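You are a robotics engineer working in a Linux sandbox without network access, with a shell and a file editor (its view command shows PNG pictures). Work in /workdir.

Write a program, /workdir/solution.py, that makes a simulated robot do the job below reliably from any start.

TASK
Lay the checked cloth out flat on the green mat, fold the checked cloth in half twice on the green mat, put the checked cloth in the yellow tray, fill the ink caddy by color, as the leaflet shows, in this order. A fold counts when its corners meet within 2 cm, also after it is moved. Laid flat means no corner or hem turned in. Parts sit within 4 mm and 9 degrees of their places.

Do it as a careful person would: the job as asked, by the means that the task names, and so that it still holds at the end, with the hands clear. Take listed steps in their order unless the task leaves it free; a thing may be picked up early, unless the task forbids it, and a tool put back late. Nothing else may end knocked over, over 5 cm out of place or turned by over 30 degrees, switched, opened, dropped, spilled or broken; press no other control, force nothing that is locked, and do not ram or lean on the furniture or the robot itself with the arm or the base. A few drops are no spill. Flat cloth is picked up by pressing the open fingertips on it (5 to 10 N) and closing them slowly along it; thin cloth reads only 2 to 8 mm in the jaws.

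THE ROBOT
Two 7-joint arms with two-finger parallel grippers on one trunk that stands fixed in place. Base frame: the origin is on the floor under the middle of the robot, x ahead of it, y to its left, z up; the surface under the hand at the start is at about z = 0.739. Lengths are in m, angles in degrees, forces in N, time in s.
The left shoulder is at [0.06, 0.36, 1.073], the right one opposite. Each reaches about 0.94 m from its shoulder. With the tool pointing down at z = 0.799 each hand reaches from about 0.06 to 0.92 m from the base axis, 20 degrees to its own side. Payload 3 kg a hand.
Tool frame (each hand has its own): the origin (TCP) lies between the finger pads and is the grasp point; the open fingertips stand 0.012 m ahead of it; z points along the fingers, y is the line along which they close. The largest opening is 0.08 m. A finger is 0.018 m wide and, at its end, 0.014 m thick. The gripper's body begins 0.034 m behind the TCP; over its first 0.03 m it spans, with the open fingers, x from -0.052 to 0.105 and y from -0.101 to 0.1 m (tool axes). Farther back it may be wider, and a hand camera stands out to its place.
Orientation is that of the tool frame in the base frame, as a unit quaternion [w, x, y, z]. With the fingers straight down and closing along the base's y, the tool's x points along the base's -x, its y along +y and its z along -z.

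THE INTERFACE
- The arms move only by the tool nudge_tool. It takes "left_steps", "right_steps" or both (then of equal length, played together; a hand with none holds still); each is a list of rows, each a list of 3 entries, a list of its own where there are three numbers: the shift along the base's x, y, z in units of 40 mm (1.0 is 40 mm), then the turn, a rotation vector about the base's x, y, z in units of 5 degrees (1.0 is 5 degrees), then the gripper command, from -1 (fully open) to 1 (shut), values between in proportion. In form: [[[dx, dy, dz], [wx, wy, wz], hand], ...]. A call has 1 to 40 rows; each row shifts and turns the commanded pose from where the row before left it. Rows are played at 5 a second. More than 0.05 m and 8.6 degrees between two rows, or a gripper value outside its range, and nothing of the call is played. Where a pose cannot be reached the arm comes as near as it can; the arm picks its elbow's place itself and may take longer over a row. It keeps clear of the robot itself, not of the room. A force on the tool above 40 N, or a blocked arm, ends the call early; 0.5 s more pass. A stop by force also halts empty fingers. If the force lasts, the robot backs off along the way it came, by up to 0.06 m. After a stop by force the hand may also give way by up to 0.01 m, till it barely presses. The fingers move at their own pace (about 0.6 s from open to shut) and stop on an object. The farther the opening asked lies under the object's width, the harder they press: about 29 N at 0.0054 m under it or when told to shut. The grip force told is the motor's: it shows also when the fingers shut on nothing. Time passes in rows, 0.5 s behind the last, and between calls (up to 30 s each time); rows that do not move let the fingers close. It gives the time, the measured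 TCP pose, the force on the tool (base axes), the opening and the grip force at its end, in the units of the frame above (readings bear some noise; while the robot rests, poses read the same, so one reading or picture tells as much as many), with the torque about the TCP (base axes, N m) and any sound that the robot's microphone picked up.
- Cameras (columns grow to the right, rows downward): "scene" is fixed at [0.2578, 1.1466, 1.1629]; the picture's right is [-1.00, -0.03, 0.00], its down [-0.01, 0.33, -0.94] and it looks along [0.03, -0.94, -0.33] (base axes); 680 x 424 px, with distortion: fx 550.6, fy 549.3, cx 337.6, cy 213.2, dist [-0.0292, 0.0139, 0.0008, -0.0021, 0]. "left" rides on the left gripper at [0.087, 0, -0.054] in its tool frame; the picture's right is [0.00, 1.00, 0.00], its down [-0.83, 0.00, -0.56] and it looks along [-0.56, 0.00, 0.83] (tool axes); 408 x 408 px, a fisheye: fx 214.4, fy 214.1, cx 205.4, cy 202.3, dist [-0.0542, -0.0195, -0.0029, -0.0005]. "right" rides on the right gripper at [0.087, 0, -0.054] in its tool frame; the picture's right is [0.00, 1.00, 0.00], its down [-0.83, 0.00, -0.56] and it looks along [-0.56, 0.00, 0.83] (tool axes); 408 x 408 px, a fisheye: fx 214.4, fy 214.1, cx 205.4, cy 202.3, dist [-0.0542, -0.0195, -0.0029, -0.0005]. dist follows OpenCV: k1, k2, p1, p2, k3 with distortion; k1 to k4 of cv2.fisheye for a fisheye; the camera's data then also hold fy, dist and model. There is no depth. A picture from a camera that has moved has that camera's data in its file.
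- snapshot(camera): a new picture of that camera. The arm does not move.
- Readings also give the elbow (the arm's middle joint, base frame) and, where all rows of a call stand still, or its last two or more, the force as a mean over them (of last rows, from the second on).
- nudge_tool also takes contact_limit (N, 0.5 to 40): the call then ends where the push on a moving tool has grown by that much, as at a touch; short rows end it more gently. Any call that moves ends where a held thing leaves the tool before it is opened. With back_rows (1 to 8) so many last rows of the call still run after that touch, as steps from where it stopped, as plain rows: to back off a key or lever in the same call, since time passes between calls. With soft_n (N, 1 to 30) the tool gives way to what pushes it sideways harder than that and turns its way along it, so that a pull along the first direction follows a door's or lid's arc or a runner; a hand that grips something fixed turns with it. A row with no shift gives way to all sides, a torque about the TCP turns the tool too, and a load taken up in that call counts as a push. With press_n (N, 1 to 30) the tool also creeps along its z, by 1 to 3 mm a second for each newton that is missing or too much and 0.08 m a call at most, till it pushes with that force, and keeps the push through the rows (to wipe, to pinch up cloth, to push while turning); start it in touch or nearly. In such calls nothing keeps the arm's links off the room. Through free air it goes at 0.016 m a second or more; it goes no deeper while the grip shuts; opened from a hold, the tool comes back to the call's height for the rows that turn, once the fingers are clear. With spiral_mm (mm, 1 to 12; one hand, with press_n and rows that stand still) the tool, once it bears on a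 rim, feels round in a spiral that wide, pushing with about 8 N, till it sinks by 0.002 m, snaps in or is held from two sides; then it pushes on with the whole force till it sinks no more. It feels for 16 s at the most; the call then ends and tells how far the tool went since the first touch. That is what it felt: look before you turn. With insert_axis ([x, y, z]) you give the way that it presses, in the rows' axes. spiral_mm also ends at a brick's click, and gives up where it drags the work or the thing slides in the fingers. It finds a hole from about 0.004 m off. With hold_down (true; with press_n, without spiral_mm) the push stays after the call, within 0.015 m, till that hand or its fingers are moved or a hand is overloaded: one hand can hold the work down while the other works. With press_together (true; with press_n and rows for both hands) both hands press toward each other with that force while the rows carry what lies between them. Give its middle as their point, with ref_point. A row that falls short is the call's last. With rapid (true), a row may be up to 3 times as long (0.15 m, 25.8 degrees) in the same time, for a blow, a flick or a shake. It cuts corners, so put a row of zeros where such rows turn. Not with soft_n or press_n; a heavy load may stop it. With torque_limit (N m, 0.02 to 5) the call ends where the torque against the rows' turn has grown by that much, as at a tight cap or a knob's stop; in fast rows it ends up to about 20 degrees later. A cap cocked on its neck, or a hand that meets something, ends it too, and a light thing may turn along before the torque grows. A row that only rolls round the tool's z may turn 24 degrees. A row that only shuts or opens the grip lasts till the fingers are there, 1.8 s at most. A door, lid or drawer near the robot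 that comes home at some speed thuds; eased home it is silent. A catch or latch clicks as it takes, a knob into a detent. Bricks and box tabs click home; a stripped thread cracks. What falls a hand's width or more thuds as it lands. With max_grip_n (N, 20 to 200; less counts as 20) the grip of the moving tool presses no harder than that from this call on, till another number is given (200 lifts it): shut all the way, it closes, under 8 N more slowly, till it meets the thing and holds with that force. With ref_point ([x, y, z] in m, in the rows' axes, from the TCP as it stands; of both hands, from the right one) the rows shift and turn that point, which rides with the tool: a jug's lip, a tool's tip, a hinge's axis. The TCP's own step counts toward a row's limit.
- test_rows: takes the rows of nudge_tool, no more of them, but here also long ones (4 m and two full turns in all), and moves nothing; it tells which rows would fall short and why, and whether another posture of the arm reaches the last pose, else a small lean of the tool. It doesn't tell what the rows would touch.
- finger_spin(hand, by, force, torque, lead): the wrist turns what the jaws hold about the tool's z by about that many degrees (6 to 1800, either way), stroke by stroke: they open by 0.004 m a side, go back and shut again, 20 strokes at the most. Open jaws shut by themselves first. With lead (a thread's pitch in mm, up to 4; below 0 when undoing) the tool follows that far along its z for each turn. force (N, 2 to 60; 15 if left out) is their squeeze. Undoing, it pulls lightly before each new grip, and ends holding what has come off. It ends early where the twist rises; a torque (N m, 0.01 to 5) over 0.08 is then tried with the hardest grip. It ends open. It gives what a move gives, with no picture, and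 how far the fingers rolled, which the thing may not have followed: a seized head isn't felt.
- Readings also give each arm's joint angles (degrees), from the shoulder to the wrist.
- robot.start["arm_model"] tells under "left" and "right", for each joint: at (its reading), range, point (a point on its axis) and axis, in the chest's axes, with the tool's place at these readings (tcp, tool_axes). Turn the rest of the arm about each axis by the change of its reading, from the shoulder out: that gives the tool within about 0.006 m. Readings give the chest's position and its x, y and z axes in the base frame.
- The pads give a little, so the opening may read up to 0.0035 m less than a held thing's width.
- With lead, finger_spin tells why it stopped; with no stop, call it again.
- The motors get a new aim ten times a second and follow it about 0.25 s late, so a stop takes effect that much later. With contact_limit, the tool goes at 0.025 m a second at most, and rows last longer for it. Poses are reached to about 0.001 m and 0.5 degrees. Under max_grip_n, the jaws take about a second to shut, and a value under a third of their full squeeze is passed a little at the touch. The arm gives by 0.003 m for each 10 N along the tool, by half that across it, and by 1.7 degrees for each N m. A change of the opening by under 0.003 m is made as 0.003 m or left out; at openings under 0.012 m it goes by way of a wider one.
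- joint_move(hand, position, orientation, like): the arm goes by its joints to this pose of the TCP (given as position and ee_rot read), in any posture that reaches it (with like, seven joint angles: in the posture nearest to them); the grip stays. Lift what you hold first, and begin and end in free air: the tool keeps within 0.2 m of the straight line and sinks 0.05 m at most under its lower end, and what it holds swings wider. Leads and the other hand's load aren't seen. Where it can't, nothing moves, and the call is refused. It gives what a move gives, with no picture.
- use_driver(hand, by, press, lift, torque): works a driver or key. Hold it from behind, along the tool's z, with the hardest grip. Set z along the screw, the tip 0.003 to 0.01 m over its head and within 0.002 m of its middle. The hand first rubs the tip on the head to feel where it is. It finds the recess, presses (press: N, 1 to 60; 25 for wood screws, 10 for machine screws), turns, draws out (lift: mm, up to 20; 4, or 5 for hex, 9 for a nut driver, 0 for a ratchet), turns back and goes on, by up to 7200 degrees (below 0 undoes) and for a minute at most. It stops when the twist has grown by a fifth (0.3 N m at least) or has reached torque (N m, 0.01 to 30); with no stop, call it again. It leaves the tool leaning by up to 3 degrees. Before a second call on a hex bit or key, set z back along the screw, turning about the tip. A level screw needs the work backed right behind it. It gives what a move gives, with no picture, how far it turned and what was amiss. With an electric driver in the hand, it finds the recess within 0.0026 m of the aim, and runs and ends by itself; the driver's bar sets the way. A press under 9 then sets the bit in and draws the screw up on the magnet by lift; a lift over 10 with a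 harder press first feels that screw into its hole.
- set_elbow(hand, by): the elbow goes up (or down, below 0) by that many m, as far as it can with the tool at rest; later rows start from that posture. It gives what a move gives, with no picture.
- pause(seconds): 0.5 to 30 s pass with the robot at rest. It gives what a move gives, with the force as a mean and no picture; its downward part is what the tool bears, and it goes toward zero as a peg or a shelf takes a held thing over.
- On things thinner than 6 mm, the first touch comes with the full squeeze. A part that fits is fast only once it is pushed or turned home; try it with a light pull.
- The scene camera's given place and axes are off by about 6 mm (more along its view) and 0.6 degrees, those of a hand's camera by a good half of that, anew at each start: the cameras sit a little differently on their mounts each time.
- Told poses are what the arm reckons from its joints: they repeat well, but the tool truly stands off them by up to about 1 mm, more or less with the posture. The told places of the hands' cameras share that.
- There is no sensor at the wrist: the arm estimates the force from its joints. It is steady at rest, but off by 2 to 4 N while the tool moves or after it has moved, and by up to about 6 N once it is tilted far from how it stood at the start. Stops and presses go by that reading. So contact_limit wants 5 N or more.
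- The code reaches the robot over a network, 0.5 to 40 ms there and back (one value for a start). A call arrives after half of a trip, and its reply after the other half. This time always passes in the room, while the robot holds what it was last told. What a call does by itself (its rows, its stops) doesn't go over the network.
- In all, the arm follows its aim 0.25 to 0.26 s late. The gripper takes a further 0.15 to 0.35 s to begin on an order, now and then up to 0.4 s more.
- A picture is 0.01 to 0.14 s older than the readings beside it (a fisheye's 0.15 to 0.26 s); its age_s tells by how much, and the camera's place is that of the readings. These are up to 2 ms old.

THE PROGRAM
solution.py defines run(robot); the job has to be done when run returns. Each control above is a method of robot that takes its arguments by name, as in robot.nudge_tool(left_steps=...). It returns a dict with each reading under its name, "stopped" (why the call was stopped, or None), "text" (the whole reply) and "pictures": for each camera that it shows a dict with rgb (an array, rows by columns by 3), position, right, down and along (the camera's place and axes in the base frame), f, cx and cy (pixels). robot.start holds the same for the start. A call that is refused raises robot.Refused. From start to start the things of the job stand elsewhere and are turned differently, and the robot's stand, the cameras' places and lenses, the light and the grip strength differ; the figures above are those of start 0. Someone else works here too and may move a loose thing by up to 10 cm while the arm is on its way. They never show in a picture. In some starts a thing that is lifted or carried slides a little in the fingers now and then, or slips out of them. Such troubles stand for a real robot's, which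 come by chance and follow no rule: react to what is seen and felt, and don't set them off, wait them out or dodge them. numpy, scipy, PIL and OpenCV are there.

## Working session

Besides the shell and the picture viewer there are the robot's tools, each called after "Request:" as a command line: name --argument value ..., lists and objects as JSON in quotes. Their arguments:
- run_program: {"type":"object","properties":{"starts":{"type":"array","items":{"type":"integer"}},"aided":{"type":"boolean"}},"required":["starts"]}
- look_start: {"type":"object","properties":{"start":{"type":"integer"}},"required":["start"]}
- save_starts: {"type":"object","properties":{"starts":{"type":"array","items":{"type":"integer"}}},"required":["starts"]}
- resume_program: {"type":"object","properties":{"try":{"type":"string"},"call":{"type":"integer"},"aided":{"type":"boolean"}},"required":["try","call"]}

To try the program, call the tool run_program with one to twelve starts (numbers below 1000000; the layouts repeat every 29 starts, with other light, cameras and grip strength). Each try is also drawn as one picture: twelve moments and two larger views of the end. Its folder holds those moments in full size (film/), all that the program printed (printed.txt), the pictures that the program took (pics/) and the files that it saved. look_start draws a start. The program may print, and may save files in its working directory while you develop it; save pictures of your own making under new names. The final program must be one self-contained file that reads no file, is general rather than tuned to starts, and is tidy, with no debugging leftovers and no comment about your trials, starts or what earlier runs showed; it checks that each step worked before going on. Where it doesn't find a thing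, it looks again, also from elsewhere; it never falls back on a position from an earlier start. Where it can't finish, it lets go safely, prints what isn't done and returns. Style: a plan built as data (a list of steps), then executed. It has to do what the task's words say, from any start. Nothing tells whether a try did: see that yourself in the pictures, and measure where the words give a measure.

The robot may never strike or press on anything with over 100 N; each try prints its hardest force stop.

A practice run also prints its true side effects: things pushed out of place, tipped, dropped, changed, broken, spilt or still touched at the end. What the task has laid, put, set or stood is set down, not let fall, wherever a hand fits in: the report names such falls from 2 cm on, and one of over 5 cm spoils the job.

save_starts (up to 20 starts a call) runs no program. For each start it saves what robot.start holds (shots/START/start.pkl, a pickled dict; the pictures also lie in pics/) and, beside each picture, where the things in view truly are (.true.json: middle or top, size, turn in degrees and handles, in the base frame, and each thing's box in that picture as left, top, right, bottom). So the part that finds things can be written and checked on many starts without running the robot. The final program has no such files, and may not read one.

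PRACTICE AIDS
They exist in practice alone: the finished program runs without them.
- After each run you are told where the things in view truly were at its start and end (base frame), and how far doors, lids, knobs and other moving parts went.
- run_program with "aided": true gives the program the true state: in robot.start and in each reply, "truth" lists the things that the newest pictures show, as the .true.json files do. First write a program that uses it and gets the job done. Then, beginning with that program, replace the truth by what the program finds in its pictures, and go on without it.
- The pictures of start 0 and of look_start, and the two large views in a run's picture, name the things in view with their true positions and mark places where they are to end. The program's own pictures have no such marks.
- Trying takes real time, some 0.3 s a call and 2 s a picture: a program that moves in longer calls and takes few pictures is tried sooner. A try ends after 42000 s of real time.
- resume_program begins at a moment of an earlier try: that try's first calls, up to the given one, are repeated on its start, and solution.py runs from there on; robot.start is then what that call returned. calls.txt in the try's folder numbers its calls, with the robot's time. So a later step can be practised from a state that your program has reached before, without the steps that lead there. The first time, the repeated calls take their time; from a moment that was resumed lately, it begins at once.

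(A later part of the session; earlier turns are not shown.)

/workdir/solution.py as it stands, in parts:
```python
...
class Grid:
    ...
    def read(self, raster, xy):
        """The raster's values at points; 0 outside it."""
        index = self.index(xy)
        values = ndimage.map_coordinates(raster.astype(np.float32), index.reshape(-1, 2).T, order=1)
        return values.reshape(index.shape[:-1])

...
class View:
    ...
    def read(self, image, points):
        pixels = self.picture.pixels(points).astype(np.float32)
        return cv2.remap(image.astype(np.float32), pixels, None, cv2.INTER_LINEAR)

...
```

Request:
run_program --starts '[424,425,426,427,428,429,430,431,432,433,434,435]'

```text
start 424: the program ran to its end; ended at 644 s after 377 calls; force stops 0; side effects: none; picture: runs/181_start424/film.png
truly, at the start (base frame, m): checked cloth middle [0.402, 0.341, 0.739], its own corners [[0.304, 0.513, 0.691], [0.287, 0.213, 0.673], [0.525, 0.173, 0.747], [0.561, 0.474, 0.745]], 86% lying open; green mat top [0.49, -0.018, 0.746], turned -94.0 degrees; yellow tray top [0.739, 0.285, 0.748], turned -105.0 degrees; pink ink cube middle [0.317, -0.32, 0.755], turned -167.0 degrees; pink dauber middle [0.365, -0.232, 0.77], turned 2.0 degrees; pink ink refill middle [0.343, -0.429, 0.774], turned 74.0 degrees; yellow ink cube middle [0.448, -0.288, 0.755], turned -172.0 degrees; yellow dauber middle [0.381, -0.31, 0.77], turned -135.0 degrees; yellow ink refill middle [0.448, -0.377, 0.774], turned -102.0 degrees; blue ink cube middle [0.3, -0.253, 0.755], turned -158.0 degrees; blue dauber middle [0.395, -0.398, 0.77], turned 164.0 degrees; blue ink refill middle [0.512, -0.458, 0.774], turned 164.0 degrees; oak ink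 caddy middle [0.565, -0.349, 0.755], turned -94.0 degrees; ink caddy leaflet middle [0.804, -0.226, 0.877], turned -87.0 degrees; yellow tray middle [0.739, 0.285, 0.758], turned -105.0 degrees; folded blue baby t-shirt middle [0.525, 0.575, 0.773]
truly, at the end (base frame, m): checked cloth middle [0.74, 0.291, 0.758], its own corners [[0.659, 0.247, 0.749], [0.655, 0.251, 0.756], [0.657, 0.241, 0.756], [0.664, 0.25, 0.751]], 24% lying open; green mat top [0.49, -0.018, 0.746], turned -94.0 degrees; yellow tray top [0.739, 0.285, 0.748], turned -105.0 degrees; pink ink cube middle [0.518, -0.292, 0.768], turned -4.0 degrees; pink dauber middle [0.573, -0.294, 0.783], turned 3.0 degrees; pink ink refill middle [0.623, -0.298, 0.787], turned -51.0 degrees; yellow ink cube middle [0.515, -0.346, 0.768], turned 177.0 degrees; yellow dauber middle [0.569, -0.349, 0.783], turned 0.0 degrees; yellow ink refill middle [0.619, -0.351, 0.787], turned -132.0 degrees; blue ink cube middle [0.51, -0.399, 0.768], turned -4.0 degrees; blue dauber middle [0.567, -0.402, 0.783], turned 165.0 degrees; blue ink refill middle [0.615, -0.406, 0.787], turned 74.0 degrees; folded blue baby t-shirt middle [0.525, 0.575, 0.773]; oak ink caddy middle [0.565, -0.349, 0.755], turned -94.0 degrees; folded blue baby t-shirt middle [0.519, 0.57, 0.754]
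Done: find the mat and the table's edge
Done: lay the cloth out flat on the mat
Done: fold the cloth in half
Done: fold the cloth in half again
Done: put the cloth in the tray
Done: fill the ink caddy by colour
Done: take the hands clear

start 425: the program ran to its end; ended at 1031 s after 666 calls; force stops 0; side effects: none; picture: runs/181_start425/film.png
truly, at the start (base frame, m): checked cloth middle [0.389, 0.404, 0.744], its own corners [[0.286, 0.56, 0.686], [0.273, 0.258, 0.694], [0.531, 0.252, 0.752], [0.532, 0.555, 0.749]], 89% lying open; green mat top [0.485, 0.057, 0.75], turned -92.0 degrees; yellow tray top [0.645, 0.421, 0.752], turned -88.0 degrees; pink ink cube middle [0.44, -0.372, 0.759], turned -151.0 degrees; pink dauber middle [0.382, -0.353, 0.774], turned 102.0 degrees; pink ink refill middle [0.371, -0.18, 0.778], turned -151.0 degrees; yellow ink cube middle [0.309, -0.357, 0.759], turned 65.0 degrees; yellow dauber middle [0.334, -0.242, 0.774], turned -70.0 degrees; yellow ink refill middle [0.452, -0.316, 0.778], turned -88.0 degrees; blue ink cube middle [0.437, -0.196, 0.759], turned -20.0 degrees; blue dauber middle [0.405, -0.256, 0.774], turned 17.0 degrees; blue ink refill middle [0.323, -0.295, 0.778], turned -94.0 degrees; yellow tray middle [0.645, 0.421, 0.762], turned -88.0 degrees; oak ink caddy middle [0.571, -0.271, 0.759], turned -92.0 degrees; ink caddy leaflet middle [0.82, -0.124, 0.881], turned -91.0 degrees; folded blue baby t-shirt middle [0.502, 0.651, 0.777]
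truly, at the end (base frame, m): checked cloth middle [0.64, 0.424, 0.762], its own corners [[0.579, 0.353, 0.753], [0.579, 0.358, 0.76], [0.581, 0.351, 0.757], [0.584, 0.357, 0.755]], 22% lying open; green mat top [0.485, 0.057, 0.75], turned -92.0 degrees; yellow tray top [0.645, 0.421, 0.752], turned -88.0 degrees; pink ink cube middle [0.512, -0.208, 0.772], turned 174.0 degrees; pink dauber middle [0.567, -0.212, 0.787], turned -13.0 degrees; pink ink refill middle [0.618, -0.218, 0.791], turned -157.0 degrees; yellow ink cube middle [0.507, -0.261, 0.772], turned -97.0 degrees; yellow dauber middle [0.561, -0.266, 0.787], turned -178.0 degrees; yellow ink refill middle [0.612, -0.271, 0.791], turned -1.0 degrees; blue ink cube middle [0.501, -0.315, 0.772], turned -6.0 degrees; blue dauber middle [0.556, -0.32, 0.787], turned 32.0 degrees; blue ink refill middle [0.606, -0.325, 0.791], turned -126.0 degrees; folded blue baby t-shirt middle [0.502, 0.651, 0.777]; oak ink caddy middle [0.557, -0.266, 0.759], turned -96.0 degrees; folded blue baby t-shirt middle [0.496, 0.645, 0.758]; yellow tray middle [0.645, 0.421, 0.762], turned -88.0 degrees
Done: find the mat and the table's edge
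Done: lay the cloth out flat on the mat
Done: fold the cloth in half
Done: fold the cloth in half again
Done: put the cloth in the tray
Trouble: the blue dauber is no longer where it was
Trouble: the yellow dauber slipped from the fingers
Trouble: the yellow dauber is not in the fingers as it should be
Done: fill the ink caddy by colour
Done: take the hands clear

start 426: the program ran to its end; ended at 75 s after 58 calls; force stops 0; side effects: none; picture: runs/181_start426/film.png
truly, at the start (base frame, m): checked cloth middle [0.365, -0.148, 0.772], its own corners [[0.359, -0.089, 0.749], [0.354, -0.134, 0.746], [0.391, -0.185, 0.747], [0.411, -0.096, 0.746]], 22% lying open; green mat top [0.472, -0.456, 0.747], turned -86.0 degrees; yellow tray top [0.594, -0.097, 0.749], turned -84.0 degrees; pink ink cube middle [0.315, -0.757, 0.756], turned 128.0 degrees; pink dauber middle [0.401, -0.723, 0.771], turned -113.0 degrees; pink ink refill middle [0.326, -0.813, 0.775], turned 95.0 degrees; yellow ink cube middle [0.376, -0.866, 0.756], turned -80.0 degrees; yellow dauber middle [0.467, -0.869, 0.771], turned 129.0 degrees; yellow ink refill middle [0.474, -0.804, 0.775], turned 166.0 degrees; blue ink cube middle [0.314, -0.697, 0.756], turned 89.0 degrees; blue dauber middle [0.461, -0.751, 0.771], turned -101.0 degrees; blue ink refill middle [0.33, -0.9, 0.775], turned 113.0 degrees; yellow tray middle [0.594, -0.097, 0.759], turned -84.0 degrees; folded blue baby t-shirt middle [0.429, 0.137, 0.774]; folded blue baby t-shirt middle [0.424, 0.13, 0.755]
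truly, at the end (base frame, m): checked cloth middle [0.365, -0.148, 0.772], its own corners [[0.359, -0.089, 0.749], [0.354, -0.134, 0.746], [0.391, -0.185, 0.747], [0.411, -0.096, 0.746]], 22% lying open; green mat top [0.472, -0.456, 0.747], turned -86.0 degrees; yellow tray top [0.594, -0.097, 0.749], turned -84.0 degrees; pink ink cube middle [0.315, -0.757, 0.756], turned 128.0 degrees; pink dauber middle [0.401, -0.723, 0.771], turned -113.0 degrees; pink ink refill middle [0.326, -0.813, 0.775], turned 95.0 degrees; yellow ink cube middle [0.376, -0.866, 0.756], turned -80.0 degrees; yellow dauber middle [0.467, -0.869, 0.771], turned 129.0 degrees; yellow ink refill middle [0.474, -0.804, 0.775], turned 166.0 degrees; blue ink cube middle [0.314, -0.697, 0.756], turned 89.0 degrees; blue dauber middle [0.461, -0.751, 0.771], turned -101.0 degrees; blue ink refill middle [0.33, -0.9, 0.775], turned 113.0 degrees; folded blue baby t-shirt middle [0.424, 0.13, 0.755]; oak ink caddy middle [0.59, -0.774, 0.756], turned -86.0 degrees
Done: find the mat and the table's edge
Trouble: neither arm has room to open out the cloth at the table's edge
Trouble: neither arm has room to open out the cloth at the table's edge
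Trouble: neither arm has room to open out the cloth at the table's edge
Trouble: neither arm has room to open out the cloth at the table's edge
Done: take the hands clear
Not done: lay the cloth out flat on the mat
Not done: fold the cloth in half
Not done: fold the cloth in half again
Not done: put the cloth in the tray
Not done: fill the ink caddy by colour

start 427: the program ran to its end; ended at 996 s after 625 calls; force stops 0; side effects: none; picture: runs/181_start427/film.png
truly, at the start (base frame, m): checked cloth middle [0.543, 0.29, 0.733], its own corners [[0.421, 0.447, 0.688], [0.453, 0.148, 0.663], [0.688, 0.141, 0.741], [0.682, 0.444, 0.739]], 86% lying open; green mat top [0.689, -0.038, 0.74], turned -84.0 degrees; yellow tray top [0.803, 0.347, 0.742], turned -79.0 degrees; pink ink cube middle [0.617, -0.372, 0.749], turned 69.0 degrees; pink dauber middle [0.617, -0.454, 0.764], turned -104.0 degrees; pink ink refill middle [0.689, -0.276, 0.768], turned 115.0 degrees; yellow ink cube middle [0.558, -0.44, 0.749], turned 121.0 degrees; yellow dauber middle [0.616, -0.315, 0.764], turned -88.0 degrees; yellow ink refill middle [0.688, -0.375, 0.768], turned -133.0 degrees; blue ink cube middle [0.547, -0.346, 0.749], turned 36.0 degrees; blue dauber middle [0.618, -0.265, 0.764], turned 33.0 degrees; blue ink refill middle [0.699, -0.437, 0.768], turned -38.0 degrees; yellow tray middle [0.803, 0.347, 0.752], turned -79.0 degrees; folded blue baby t-shirt middle [0.625, 0.553, 0.767]; folded blue baby t-shirt middle [0.621, 0.547, 0.748]; oak ink caddy middle [0.817, -0.351, 0.749], turned -84.0 degrees
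truly, at the end (base frame, m): checked cloth middle [0.802, 0.352, 0.752], its own corners [[0.754, 0.271, 0.743], [0.743, 0.276, 0.749], [0.746, 0.271, 0.748], [0.757, 0.276, 0.746]], 24% lying open; green mat top [0.689, -0.038, 0.74], turned -84.0 degrees; yellow tray top [0.803, 0.347, 0.742], turned -79.0 degrees; pink ink cube middle [0.761, -0.302, 0.762], turned 96.0 degrees; pink dauber middle [0.816, -0.296, 0.777], turned -104.0 degrees; pink ink refill middle [0.865, -0.291, 0.781], turned -58.0 degrees; yellow ink cube middle [0.766, -0.355, 0.762], turned 96.0 degrees; yellow dauber middle [0.821, -0.351, 0.777], turned -43.0 degrees; yellow ink refill middle [0.87, -0.345, 0.781], turned 92.0 degrees; blue ink cube middle [0.771, -0.409, 0.762], turned 5.0 degrees; blue dauber middle [0.827, -0.405, 0.777], turned 17.0 degrees; blue ink refill middle [0.876, -0.399, 0.781], turned -130.0 degrees; folded blue baby t-shirt middle [0.625, 0.553, 0.767]; folded blue baby t-shirt middle [0.621, 0.547, 0.748]
Done: find the mat and the table's edge
Done: lay the cloth out flat on the mat
Done: fold the cloth in half
Done: fold the cloth in half again
Done: put the cloth in the tray
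Trouble: the pink refill is not in the fingers as it should be
Trouble: the blue refill slipped from the fingers
Trouble: the blue dauber is not in the fingers as it should be
Done: fill the ink caddy by colour
Done: take the hands clear

start 428: the program ran to its end; ended at 611 s after 384 calls; force stops 0; side effects: none; picture: runs/181_start428/film.png
truly, at the start (base frame, m): checked cloth middle [0.555, 0.382, 0.74], its own corners [[0.46, 0.546, 0.683], [0.44, 0.245, 0.683], [0.686, 0.223, 0.746], [0.701, 0.505, 0.785]], 84% lying open; green mat top [0.638, -0.007, 0.747], turned -94.0 degrees; yellow tray top [0.858, 0.319, 0.749], turned -96.0 degrees; pink ink cube middle [0.549, -0.447, 0.755], turned -91.0 degrees; pink dauber middle [0.523, -0.394, 0.771], turned -88.0 degrees; pink ink refill middle [0.522, -0.336, 0.775], turned 89.0 degrees; yellow ink cube middle [0.47, -0.362, 0.755], turned -87.0 degrees; yellow dauber middle [0.472, -0.306, 0.771], turned 57.0 degrees; yellow ink refill middle [0.589, -0.343, 0.775], turned 35.0 degrees; blue ink cube middle [0.468, -0.233, 0.755], turned 143.0 degrees; blue dauber middle [0.531, -0.281, 0.771], turned 110.0 degrees; blue ink refill middle [0.58, -0.226, 0.775], turned -64.0 degrees; oak ink caddy middle [0.711, -0.338, 0.756], turned -94.0 degrees; yellow tray middle [0.858, 0.319, 0.759], turned -96.0 degrees; folded blue baby t-shirt middle [0.677, 0.586, 0.773]; folded blue baby t-shirt middle [0.671, 0.58, 0.754]
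truly, at the end (base frame, m): checked cloth middle [0.859, 0.325, 0.757], its own corners [[0.784, 0.264, 0.75], [0.782, 0.266, 0.756], [0.784, 0.261, 0.755], [0.791, 0.267, 0.751]], 25% lying open; green mat top [0.638, -0.007, 0.747], turned -94.0 degrees; yellow tray top [0.858, 0.319, 0.749], turned -96.0 degrees; pink ink cube middle [0.664, -0.28, 0.768], turned -93.0 degrees; pink dauber middle [0.719, -0.286, 0.784], turned -87.0 degrees; pink ink refill middle [0.768, -0.287, 0.788], turned 133.0 degrees; yellow ink cube middle [0.66, -0.333, 0.768], turned -94.0 degrees; yellow dauber middle [0.716, -0.338, 0.784], turned 103.0 degrees; yellow ink refill middle [0.764, -0.341, 0.788], turned 35.0 degrees; blue ink cube middle [0.656, -0.388, 0.768], turned 176.0 degrees; blue dauber middle [0.71, -0.392, 0.784], turned 111.0 degrees; blue ink refill middle [0.76, -0.395, 0.788], turned -65.0 degrees; folded blue baby t-shirt middle [0.677, 0.586, 0.773]; folded blue baby t-shirt middle [0.671, 0.58, 0.754]; oak ink caddy middle [0.711, -0.338, 0.756], turned -94.0 degrees
Done: find the mat and the table's edge
Done: lay the cloth out flat on the mat
Done: fold the cloth in half
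Done: fold the cloth in half again
Done: put the cloth in the tray
Done: fill the ink caddy by colour
Done: take the hands clear

start 429: the program ran to its end; ended at 815 s after 542 calls; force stops 0; side effects: none; picture: runs/181_start429/film.png
truly, at the start (base frame, m): checked cloth middle [0.569, 0.365, 0.735], its own corners [[0.473, 0.538, 0.688], [0.459, 0.238, 0.665], [0.692, 0.203, 0.744], [0.729, 0.493, 0.74]], 84% lying open; green mat top [0.659, 0.003, 0.741], turned -94.0 degrees; yellow tray top [0.811, 0.342, 0.743], turned -112.0 degrees; pink ink cube middle [0.482, -0.318, 0.75], turned -151.0 degrees; pink dauber middle [0.555, -0.312, 0.765], turned -165.0 degrees; pink ink refill middle [0.604, -0.219, 0.769], turned -169.0 degrees; yellow ink cube middle [0.606, -0.39, 0.75], turned 59.0 degrees; yellow dauber middle [0.571, -0.264, 0.765], turned -89.0 degrees; yellow ink refill middle [0.615, -0.311, 0.769], turned -88.0 degrees; blue ink cube middle [0.485, -0.254, 0.75], turned -158.0 degrees; blue dauber middle [0.452, -0.39, 0.765], turned 48.0 degrees; blue ink refill middle [0.532, -0.364, 0.769], turned 153.0 degrees; oak ink caddy middle [0.735, -0.327, 0.75], turned -94.0 degrees; yellow tray middle [0.811, 0.342, 0.753], turned -112.0 degrees
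truly, at the end (base frame, m): checked cloth middle [0.814, 0.343, 0.75], its own corners [[0.718, 0.306, 0.744], [0.721, 0.311, 0.752], [0.724, 0.305, 0.751], [0.731, 0.303, 0.746]], 27% lying open; green mat top [0.659, 0.003, 0.741], turned -94.0 degrees; yellow tray top [0.811, 0.342, 0.743], turned -112.0 degrees; pink ink cube middle [0.687, -0.27, 0.763], turned -93.0 degrees; pink dauber middle [0.743, -0.274, 0.778], turned 166.0 degrees; pink ink refill middle [0.793, -0.278, 0.782], turned -94.0 degrees; yellow ink cube middle [0.684, -0.325, 0.763], turned 87.0 degrees; yellow dauber middle [0.739, -0.328, 0.778], turned -134.0 degrees; yellow ink refill middle [0.79, -0.331, 0.782], turned -102.0 degrees; blue ink cube middle [0.68, -0.379, 0.763], turned 176.0 degrees; blue dauber middle [0.736, -0.382, 0.778], turned 47.0 degrees; blue ink refill middle [0.785, -0.385, 0.782], turned 137.0 degrees; folded blue baby t-shirt middle [0.692, 0.597, 0.768]; folded blue baby t-shirt middle [0.686, 0.591, 0.749]; oak ink caddy middle [0.735, -0.327, 0.75], turned -94.0 degrees
Done: find the mat and the table's edge
Done: lay the cloth out flat on the mat
Done: fold the cloth in half
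Done: fold the cloth in half again
Done: put the cloth in the tray
Trouble: the yellow refill slipped from the fingers
Trouble: the blue cube is not in the fingers as it should be
Done: fill the ink caddy by colour
Done: take the hands clear

start 430: the program ran to its end; ended at 539 s after 336 calls; force stops 0; side effects: none; picture: runs/181_start430/film.png
truly, at the start (base frame, m): checked cloth middle [0.474, 0.545, 0.732], its own corners [[0.362, 0.702, 0.679], [0.363, 0.402, 0.676], [0.615, 0.395, 0.736], [0.613, 0.676, 0.775]], 86% lying open; green mat top [0.578, 0.161, 0.737], turned -90.0 degrees; yellow tray top [0.745, 0.515, 0.739], turned -67.0 degrees; pink ink cube middle [0.438, -0.167, 0.745], turned 47.0 degrees; pink dauber middle [0.504, -0.212, 0.761], turned -37.0 degrees; pink ink refill middle [0.557, -0.242, 0.765], turned -138.0 degrees; yellow ink cube middle [0.428, -0.227, 0.745], turned -90.0 degrees; yellow dauber middle [0.471, -0.086, 0.761], turned -54.0 degrees; yellow ink refill middle [0.442, -0.27, 0.765], turned -177.0 degrees; blue ink cube middle [0.412, -0.095, 0.745], turned 92.0 degrees; blue dauber middle [0.528, -0.151, 0.761], turned 28.0 degrees; blue ink refill middle [0.49, -0.262, 0.765], turned 158.0 degrees; oak ink caddy middle [0.673, -0.164, 0.746], turned -90.0 degrees; yellow tray middle [0.745, 0.515, 0.749], turned -67.0 degrees; ink caddy leaflet middle [0.892, -0.029, 0.868], turned -94.0 degrees
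truly, at the end (base frame, m): checked cloth middle [0.743, 0.516, 0.747], its own corners [[0.702, 0.43, 0.74], [0.699, 0.426, 0.746], [0.706, 0.423, 0.746], [0.707, 0.434, 0.741]], 26% lying open; green mat top [0.578, 0.161, 0.737], turned -90.0 degrees; yellow tray top [0.745, 0.515, 0.739], turned -67.0 degrees; pink ink cube middle [0.621, -0.109, 0.758], turned -1.0 degrees; pink dauber middle [0.676, -0.111, 0.774], turned -37.0 degrees; pink ink refill middle [0.726, -0.111, 0.778], turned -137.0 degrees; yellow ink cube middle [0.62, -0.164, 0.758], turned -91.0 degrees; yellow dauber middle [0.676, -0.164, 0.774], turned -9.0 degrees; yellow ink refill middle [0.726, -0.165, 0.778], turned -118.0 degrees; blue ink cube middle [0.62, -0.218, 0.758], turned 89.0 degrees; blue dauber middle [0.675, -0.219, 0.774], turned 26.0 degrees; blue ink refill middle [0.725, -0.217, 0.778], turned 143.0 degrees; folded blue baby t-shirt middle [0.578, 0.756, 0.764]; folded blue baby t-shirt middle [0.573, 0.75, 0.744]; oak ink caddy middle [0.671, -0.164, 0.746], turned -90.0 degrees
Done: find the mat and the table's edge
Done: lay the cloth out flat on the mat
Done: fold the cloth in half
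Done: fold the cloth in half again
Done: put the cloth in the tray
Done: fill the ink caddy by colour
Done: take the hands clear

start 431: the program ran to its end; ended at 978 s after 633 calls; force stops 0; side effects: none; picture: runs/181_start431/film.png
truly, at the start (base frame, m): checked cloth middle [0.455, 0.471, 0.741], its own corners [[0.359, 0.631, 0.682], [0.341, 0.33, 0.685], [0.593, 0.323, 0.746], [0.602, 0.613, 0.754]], 81% lying open; green mat top [0.544, 0.116, 0.745], turned -93.0 degrees; yellow tray top [0.68, 0.477, 0.747], turned -96.0 degrees; pink ink cube middle [0.466, -0.245, 0.754], turned 39.0 degrees; pink dauber middle [0.475, -0.304, 0.769], turned 162.0 degrees; pink ink refill middle [0.508, -0.152, 0.773], turned -44.0 degrees; yellow ink cube middle [0.407, -0.191, 0.754], turned -12.0 degrees; yellow dauber middle [0.457, -0.104, 0.769], turned -129.0 degrees; yellow ink refill middle [0.461, -0.165, 0.773], turned -160.0 degrees; blue ink cube middle [0.38, -0.128, 0.754], turned 27.0 degrees; blue dauber middle [0.381, -0.25, 0.769], turned 158.0 degrees; blue ink refill middle [0.578, -0.114, 0.767], turned -75.0 degrees; oak ink caddy middle [0.621, -0.214, 0.754], turned -93.0 degrees; yellow tray middle [0.68, 0.477, 0.757], turned -96.0 degrees; ink caddy leaflet middle [0.833, -0.09, 0.876], turned -97.0 degrees
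truly, at the end (base frame, m): checked cloth middle [0.681, 0.479, 0.756], its own corners [[0.604, 0.413, 0.748], [0.605, 0.42, 0.754], [0.606, 0.415, 0.754], [0.611, 0.42, 0.75]], 25% lying open; green mat top [0.544, 0.116, 0.745], turned -93.0 degrees; yellow tray top [0.68, 0.477, 0.747], turned -96.0 degrees; pink ink cube middle [0.576, -0.16, 0.767], turned -3.0 degrees; pink dauber middle [0.631, -0.164, 0.782], turned 162.0 degrees; pink ink refill middle [0.681, -0.167, 0.786], turned -59.0 degrees; yellow ink cube middle [0.573, -0.214, 0.767], turned -4.0 degrees; yellow dauber middle [0.627, -0.218, 0.782], turned -83.0 degrees; yellow ink refill middle [0.678, -0.22, 0.786], turned -10.0 degrees; blue ink cube middle [0.568, -0.269, 0.767], turned -3.0 degrees; blue dauber middle [0.625, -0.271, 0.782], turned 160.0 degrees; blue ink refill middle [0.675, -0.274, 0.786], turned 108.0 degrees; folded blue baby t-shirt middle [0.575, 0.71, 0.772]; folded blue baby t-shirt middle [0.569, 0.704, 0.753]; oak ink caddy middle [0.623, -0.217, 0.754], turned -93.0 degrees; yellow tray middle [0.68, 0.477, 0.757], turned -96.0 degrees
Done: find the mat and the table's edge
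Done: lay the cloth out flat on the mat
Done: fold the cloth in half
Done: fold the cloth in half again
Done: put the cloth in the tray
Trouble: the yellow refill is not in the fingers as it should be
Trouble: the blue cube is not in the fingers as it should be
Done: fill the ink caddy by colour
Done: take the hands clear

start 432: the program ran to its end; ended at 600 s after 372 calls; force stops 1, the hardest at 46 N; side effects: none; picture: runs/181_start432/film.png
truly, at the start (base frame, m): checked cloth middle [0.394, 0.458, 0.737], its own corners [[0.274, 0.605, 0.68], [0.306, 0.305, 0.676], [0.548, 0.322, 0.747], [0.519, 0.623, 0.745]], 85% lying open; green mat top [0.545, 0.117, 0.746], turned -84.0 degrees; yellow tray top [0.726, 0.465, 0.748], turned -116.0 degrees; pink ink cube middle [0.457, -0.342, 0.754], turned -34.0 degrees; pink dauber middle [0.512, -0.288, 0.77], turned -55.0 degrees; pink ink refill middle [0.548, -0.208, 0.774], turned -167.0 degrees; yellow ink cube middle [0.426, -0.269, 0.754], turned -28.0 degrees; yellow dauber middle [0.499, -0.143, 0.77], turned -63.0 degrees; yellow ink refill middle [0.551, -0.151, 0.774], turned 86.0 degrees; blue ink cube middle [0.422, -0.158, 0.754], turned 155.0 degrees; blue dauber middle [0.508, -0.227, 0.77], turned -87.0 degrees; blue ink refill middle [0.566, -0.264, 0.774], turned 89.0 degrees; yellow tray middle [0.726, 0.465, 0.758], turned -116.0 degrees; oak ink caddy middle [0.677, -0.196, 0.755], turned -84.0 degrees; folded blue baby t-shirt middle [0.477, 0.707, 0.772]; folded blue baby t-shirt middle [0.472, 0.7, 0.753]
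truly, at the end (base frame, m): checked cloth middle [0.738, 0.471, 0.754], its own corners [[0.643, 0.443, 0.749], [0.641, 0.443, 0.756], [0.644, 0.437, 0.755], [0.654, 0.443, 0.75]], 27% lying open; green mat top [0.545, 0.117, 0.746], turned -84.0 degrees; yellow tray top [0.726, 0.465, 0.748], turned -116.0 degrees; pink ink cube middle [0.622, -0.148, 0.767], turned 6.0 degrees; pink dauber middle [0.675, -0.142, 0.783], turned -56.0 degrees; pink ink refill middle [0.726, -0.137, 0.787], turned -167.0 degrees; yellow ink cube middle [0.626, -0.202, 0.767], turned 6.0 degrees; yellow dauber middle [0.682, -0.196, 0.783], turned -108.0 degrees; yellow ink refill middle [0.732, -0.19, 0.787], turned 86.0 degrees; blue ink cube middle [0.632, -0.256, 0.767], turned -174.0 degrees; blue dauber middle [0.688, -0.249, 0.783], turned -87.0 degrees; blue ink refill middle [0.736, -0.244, 0.787], turned 134.0 degrees; folded blue baby t-shirt middle [0.477, 0.707, 0.772]; folded blue baby t-shirt middle [0.472, 0.7, 0.753]; oak ink caddy middle [0.677, -0.196, 0.755], turned -84.0 degrees; yellow tray middle [0.726, 0.465, 0.758], turned -116.0 degrees
Done: find the mat and the table's edge
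Done: lay the cloth out flat on the mat
Done: fold the cloth in half
Done: fold the cloth in half again
Done: put the cloth in the tray
Done: fill the ink caddy by colour
Done: take the hands clear

start 433: the program ran to its end; ended at 97 s after 68 calls; force stops 0; side effects: none; picture: runs/181_start433/film.png
truly, at the start (base frame, m): checked cloth middle [0.368, 0.375, 0.742], its own corners [[0.249, 0.534, 0.694], [0.27, 0.235, 0.673], [0.504, 0.224, 0.759], [0.505, 0.52, 0.773]], 84% lying open; green mat top [0.503, 0.004, 0.744], turned -86.0 degrees; yellow tray top [0.578, 0.362, 0.746], turned -82.0 degrees; pink ink cube middle [0.365, -0.332, 0.753], turned -92.0 degrees; pink dauber middle [0.48, -0.395, 0.768], turned 132.0 degrees; pink ink refill middle [0.43, -0.412, 0.772], turned -156.0 degrees; yellow ink cube middle [0.369, -0.382, 0.753], turned -85.0 degrees; yellow dauber middle [0.466, -0.258, 0.768], turned 137.0 degrees; yellow ink refill middle [0.507, -0.309, 0.772], turned 1.0 degrees; blue ink cube middle [0.377, -0.279, 0.753], turned 12.0 degrees; blue dauber middle [0.444, -0.32, 0.768], turned -63.0 degrees; blue ink refill middle [0.386, -0.23, 0.772], turned 88.0 degrees; oak ink caddy middle [0.622, -0.314, 0.753], turned -86.0 degrees; yellow tray middle [0.578, 0.362, 0.756], turned -82.0 degrees; ink caddy leaflet middle [0.85, -0.132, 0.875], turned -78.0 degrees
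truly, at the end (base frame, m): checked cloth middle [0.347, 0.287, 0.73], its own corners [[0.255, 0.413, 0.627], [0.281, 0.117, 0.671], [0.51, 0.173, 0.745], [0.444, 0.453, 0.756]], 75% lying open; green mat top [0.503, 0.004, 0.744], turned -86.0 degrees; yellow tray top [0.578, 0.362, 0.746], turned -82.0 degrees; pink ink cube middle [0.365, -0.332, 0.753], turned -92.0 degrees; pink dauber middle [0.48, -0.395, 0.768], turned 132.0 degrees; pink ink refill middle [0.43, -0.412, 0.772], turned -156.0 degrees; yellow ink cube middle [0.369, -0.382, 0.753], turned -85.0 degrees; yellow dauber middle [0.466, -0.258, 0.768], turned 137.0 degrees; yellow ink refill middle [0.507, -0.309, 0.772], turned 1.0 degrees; blue ink cube middle [0.377, -0.279, 0.753], turned 12.0 degrees; blue dauber middle [0.444, -0.32, 0.768], turned -63.0 degrees; blue ink refill middle [0.386, -0.23, 0.772], turned 88.0 degrees; folded blue baby t-shirt middle [0.43, 0.537, 0.766]; folded blue baby t-shirt middle [0.452, 0.586, 0.751]; yellow tray middle [0.578, 0.362, 0.756], turned -82.0 degrees; oak ink caddy middle [0.622, -0.314, 0.753], turned -86.0 degrees
Done: find the mat and the table's edge
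Trouble: the cloth is caught in the laundry
Trouble: the cloth is caught in the laundry
Trouble: the cloth is caught in the laundry
Trouble: the cloth is caught in the laundry
Done: take the hands clear
Not done: lay the cloth out flat on the mat
Not done: fold the cloth in half
Not done: fold the cloth in half again
Not done: put the cloth in the tray
Not done: fill the ink caddy by colour

start 434: the program ran to its end; ended at 592 s after 373 calls; force stops 0; side effects: none; picture: runs/181_start434/film.png
truly, at the start (base frame, m): checked cloth middle [0.561, 0.33, 0.733], its own corners [[0.45, 0.495, 0.686], [0.463, 0.195, 0.663], [0.694, 0.171, 0.742], [0.709, 0.474, 0.74]], 86% lying open; green mat top [0.681, -0.002, 0.741], turned -89.0 degrees; yellow tray top [0.885, 0.338, 0.743], turned -117.0 degrees; pink ink cube middle [0.545, -0.325, 0.75], turned 58.0 degrees; pink dauber middle [0.663, -0.229, 0.765], turned 109.0 degrees; pink ink refill middle [0.644, -0.383, 0.769], turned -14.0 degrees; yellow ink cube middle [0.53, -0.384, 0.75], turned -159.0 degrees; yellow dauber middle [0.637, -0.281, 0.765], turned -81.0 degrees; yellow ink refill middle [0.646, -0.325, 0.769], turned -84.0 degrees; blue ink cube middle [0.547, -0.264, 0.75], turned -85.0 degrees; blue dauber middle [0.602, -0.33, 0.765], turned -84.0 degrees; blue ink refill middle [0.671, -0.446, 0.769], turned 120.0 degrees; oak ink caddy middle [0.785, -0.324, 0.75], turned -89.0 degrees; yellow tray middle [0.885, 0.338, 0.753], turned -117.0 degrees; folded blue baby t-shirt middle [0.664, 0.592, 0.768]
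truly, at the end (base frame, m): checked cloth middle [0.885, 0.346, 0.753], its own corners [[0.796, 0.315, 0.744], [0.795, 0.322, 0.751], [0.792, 0.317, 0.75], [0.801, 0.317, 0.746]], 22% lying open; green mat top [0.681, -0.002, 0.741], turned -89.0 degrees; yellow tray top [0.885, 0.338, 0.743], turned -117.0 degrees; pink ink cube middle [0.731, -0.276, 0.763], turned 2.0 degrees; pink dauber middle [0.787, -0.274, 0.778], turned 93.0 degrees; pink ink refill middle [0.838, -0.271, 0.782], turned -80.0 degrees; yellow ink cube middle [0.733, -0.33, 0.763], turned -178.0 degrees; yellow dauber middle [0.789, -0.328, 0.778], turned -36.0 degrees; yellow ink refill middle [0.839, -0.326, 0.782], turned -54.0 degrees; blue ink cube middle [0.735, -0.384, 0.763], turned -89.0 degrees; blue dauber middle [0.79, -0.381, 0.778], turned -78.0 degrees; blue ink refill middle [0.84, -0.38, 0.782], turned 15.0 degrees; folded blue baby t-shirt middle [0.664, 0.592, 0.768]; folded blue baby t-shirt middle [0.659, 0.586, 0.749]
Done: find the mat and the table's edge
Done: lay the cloth out flat on the mat
Done: fold the cloth in half
Done: fold the cloth in half again
Done: put the cloth in the tray
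Trouble: the blue dauber is no longer where it was
Done: fill the ink caddy by colour
Done: take the hands clear

start 435: the program ran to its end; ended at 607 s after 350 calls; force stops 0; side effects: none; picture: runs/181_start435/film.png
truly, at the start (base frame, m): checked cloth middle [0.328, 0.424, 0.734], its own corners [[0.221, 0.569, 0.667], [0.217, 0.268, 0.691], [0.48, 0.283, 0.742], [0.459, 0.585, 0.74]], 89% lying open; green mat top [0.433, 0.11, 0.741], turned -91.0 degrees; yellow tray top [0.581, 0.479, 0.743], turned -79.0 degrees; pink ink cube middle [0.265, -0.217, 0.75], turned -97.0 degrees; pink dauber middle [0.362, -0.264, 0.765], turned -29.0 degrees; pink ink refill middle [0.402, -0.15, 0.769], turned -87.0 degrees; yellow ink cube middle [0.3, -0.275, 0.75], turned 171.0 degrees; yellow dauber middle [0.316, -0.115, 0.765], turned -15.0 degrees; yellow ink refill middle [0.414, -0.245, 0.769], turned -78.0 degrees; blue ink cube middle [0.259, -0.155, 0.75], turned 32.0 degrees; blue dauber middle [0.318, -0.182, 0.765], turned -92.0 degrees; blue ink refill middle [0.356, -0.317, 0.769], turned -41.0 degrees; ink caddy leaflet middle [0.772, -0.036, 0.872], turned -104.0 degrees; yellow tray middle [0.581, 0.479, 0.753], turned -79.0 degrees; oak ink caddy middle [0.526, -0.216, 0.75], turned -91.0 degrees; folded blue baby t-shirt middle [0.438, 0.704, 0.768]
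truly, at the end (base frame, m): checked cloth middle [0.581, 0.485, 0.754], its own corners [[0.54, 0.411, 0.749], [0.526, 0.41, 0.755], [0.53, 0.406, 0.755], [0.538, 0.408, 0.753]], 23% lying open; green mat top [0.433, 0.11, 0.741], turned -91.0 degrees; yellow tray top [0.581, 0.479, 0.743], turned -79.0 degrees; pink ink cube middle [0.476, -0.167, 0.763], turned -1.0 degrees; pink dauber middle [0.533, -0.167, 0.778], turned 15.0 degrees; pink ink refill middle [0.583, -0.169, 0.782], turned -44.0 degrees; yellow ink cube middle [0.477, -0.219, 0.763], turned -1.0 degrees; yellow dauber middle [0.532, -0.222, 0.778], turned -15.0 degrees; yellow ink refill middle [0.582, -0.223, 0.782], turned -94.0 degrees; blue ink cube middle [0.476, -0.273, 0.763], turned 179.0 degrees; blue dauber middle [0.531, -0.275, 0.778], turned -47.0 degrees; blue ink refill middle [0.58, -0.277, 0.782], turned -157.0 degrees; folded blue baby t-shirt middle [0.438, 0.704, 0.768]; oak ink caddy middle [0.527, -0.221, 0.75], turned -91.0 degrees; folded blue baby t-shirt middle [0.432, 0.698, 0.749]; yellow tray middle [0.581, 0.479, 0.753], turned -79.0 degrees
Done: find the mat and the table's edge
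Done: lay the cloth out flat on the mat
Done: fold the cloth in half
Done: fold the cloth in half again
Done: put the cloth in the tray
Done: fill the ink caddy by colour
Done: take the hands clear
```

```bash
cd /workdir && cp solution.py /workdir/final_181.py.txt && cat > tools/fin2.py <<'EOF'
import re
D={
424:(-105,[[0.659,0.247,0.749],[0.655,0.251,0.756],[0.657,0.241,0.756],[0.664,0.25,0.751]]),
425:(-88,[[0.579,0.353,0.753],[0.579,0.358,0.76],[0.581,0.351,0.757],[0.584,0.357,0.755]]),
427:(-79,[[0.754,0.271,0.743],[0.743,0.276,0.749],[0.746,0.271,0.748],[0.757,0.276,0.746]]),
428:(-96,[[0.784,0.264,0.75],[0.782,0.266,0.756],[0.784,0.261,0.755],[0.791,0.267,0.751]]),
429:(-112,[[0.718,0.306,0.744],[0.721,0.311,0.752],[0.724,0.305,0.751],[0.731,0.303,0.746]]),
430:(-67,[[0.702,0.43,0.74],[0.699,0.426,0.746],[0.706,0.423,0.746],[0.707,0.434,0.741]]),
431:(-96,[[0.604,0.413,0.748],[0.605,0.42,0.754],[0.606,0.415,0.754],[0.611,0.42,0.75]]),
432:(-116,[[0.643,0.443,0.749],[0.641,0.443,0.756],[0.644,0.437,0.755],[0.654,0.443,0.75]]),
434:(-117,[[0.796,0.315,0.744],[0.795,0.322,0.751],[0.792,0.317,0.75],[0.801,0.317,0.746]]),
435:(-79,[[0.54,0.411,0.749],[0.526,0.41,0.755],[0.53,0.406,0.755],[0.538,0.408,0.753]]),
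}
exec(open('/workdir/tools/fin.py').read().replace('\nD={','\nD0={'))
EOF
python3 tools/fin2.py; grep -n -i "stop\|force" runs/181_start432/calls.txt | head; sed -n 1,3p runs/181_start432/calls.txt; sed -n 150,185p runs/181_start432/calls.txt | cut -c1-150; ls runs/181_start432/pics/*.png | xargs -n1 basename | tr '\n' ' ' | cut -c1-900
```

```text
424 c0 [-4. -4. -2.] c2 [ -4. -11.   5.] c1 [-9. -1.  5.] worst (2, 3) 12.4
425 c0 [-5. -4. -2.] c2 [-3. -6.  2.] c1 [-5.  1.  5.] worst (0, 1) 8.6
427 c0 [-4. -4. -3.] c2 [-12.  -3.   2.] c1 [-14.   3.   3.] worst (1, 3) 14.3
428 c0 [-7. -4. -1.] c2 [-6. -7.  4.] c1 [-9. -2.  5.] worst (1, 3) 10.3
429 c0 [-13.  -2.  -2.] c2 [-7. -1.  5.] c1 [-12.   4.   6.] worst (1, 3) 14.1
430 c0 [-6. -2. -1.] c2 [ -5. -10.   5.] c1 [-10.  -4.   5.] worst (1, 3) 12.4
431 c0 [-6. -8. -2.] c2 [-4. -5.  4.] c1 [-6. -1.  4.] worst (0, 3) 10.1
432 c0 [-10.  -5.  -1.] c2 [ -6. -10.   5.] c1 [-12.  -6.   6.] worst (1, 3) 14.3
434 c0 [-4. -4. -2.] c2 [-8. -4.  4.] c1 [-8.  2.  5.] worst (0, 1) 9.9
435 c0 [ 3.  3. -4.] c2 [-8. -0.  2.] c1 [-11.   4.   2.] worst (0, 1) 15.3
[[-5.6 -3.4 -2. ]
 [-9.6 -0.   4.6]
 [-6.5 -5.6  3.8]
 [ 0.   0.   0. ]]
[[3.9 2.5 0.9]
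 [2.7 3.2 1.2]
 [2.3 3.5 1.2]
 [0.  0.  0. ]]
1 0.0 s snapshot
2 0.1 s snapshot
3 2.0 s nudge_tool
150 271.6 s nudge_tool
151 274.6 s nudge_tool
152 277.6 s nudge_tool
153 277.6 s snapshot
154 281.3 s nudge_tool
155 282.6 s nudge_tool
156 282.6 s test_rows
157 283.7 s nudge_tool
158 285.2 s nudge_tool
159 286.1 s nudge_tool
160 287.4 s nudge_tool
161 288.3 s nudge_tool
162 291.5 s nudge_tool
163 293.2 s nudge_tool
164 294.9 s nudge_tool
165 297.2 s nudge_tool
166 303.8 s nudge_tool
167 303.8 s snapshot
168 305.5 s nudge_tool
169 309.7 s nudge_tool
170 311.4 s nudge_tool
171 312.8 s nudge_tool
172 314.5 s nudge_tool
173 317.6 s nudge_tool
174 317.6 s snapshot
175 318.4 s nudge_tool
176 318.4 s snapshot
177 321.2 s nudge_tool
178 321.2 s snapshot
179 324.9 s nudge_tool
180 325.6 s nudge_tool
181 325.6 s snapshot
182 328.2 s nudge_tool
183 330.7 s nudge_tool
184 330.7 s snapshot
185 334.2 s nudge_tool
000_left.png 000_right.png 000_scene.png 001_left.png 002_right.png 005_right.png 008_right.png 011_right.png 014_right.png 018_left.png 020_left.png 024_left.png 026_left.png 034_left.png 036_left.png 050_left.png 066_left.png 068_left.png 070_left.png 087_left.png 089_left.png 091_left.png 093_left.png 096_left.png 097_right.png 124_left.png 126_left.png 128_left.png 131_left.png 147_left.png 164_left.png 166_left.png 168_left.png 170_left.png 184_left.png 200_left.png 207_left.png 209_left.png 212_right.png 215_right.png 218_right.png 221_right.png 225_right.png 227_right.png 229_right.png 231_right.png 233_right.png 235_right.png 238_right.png 240_right.png 242_right.png 244_right.png 246_right.png 248_right.png 250_right.png 252_right.png 254_right.png 256_right.png 259_right.png 261_right.png 263_right.png 265_right.png 268_right.png 271_right.png 273_right.png 276_right.png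 282_ri
```

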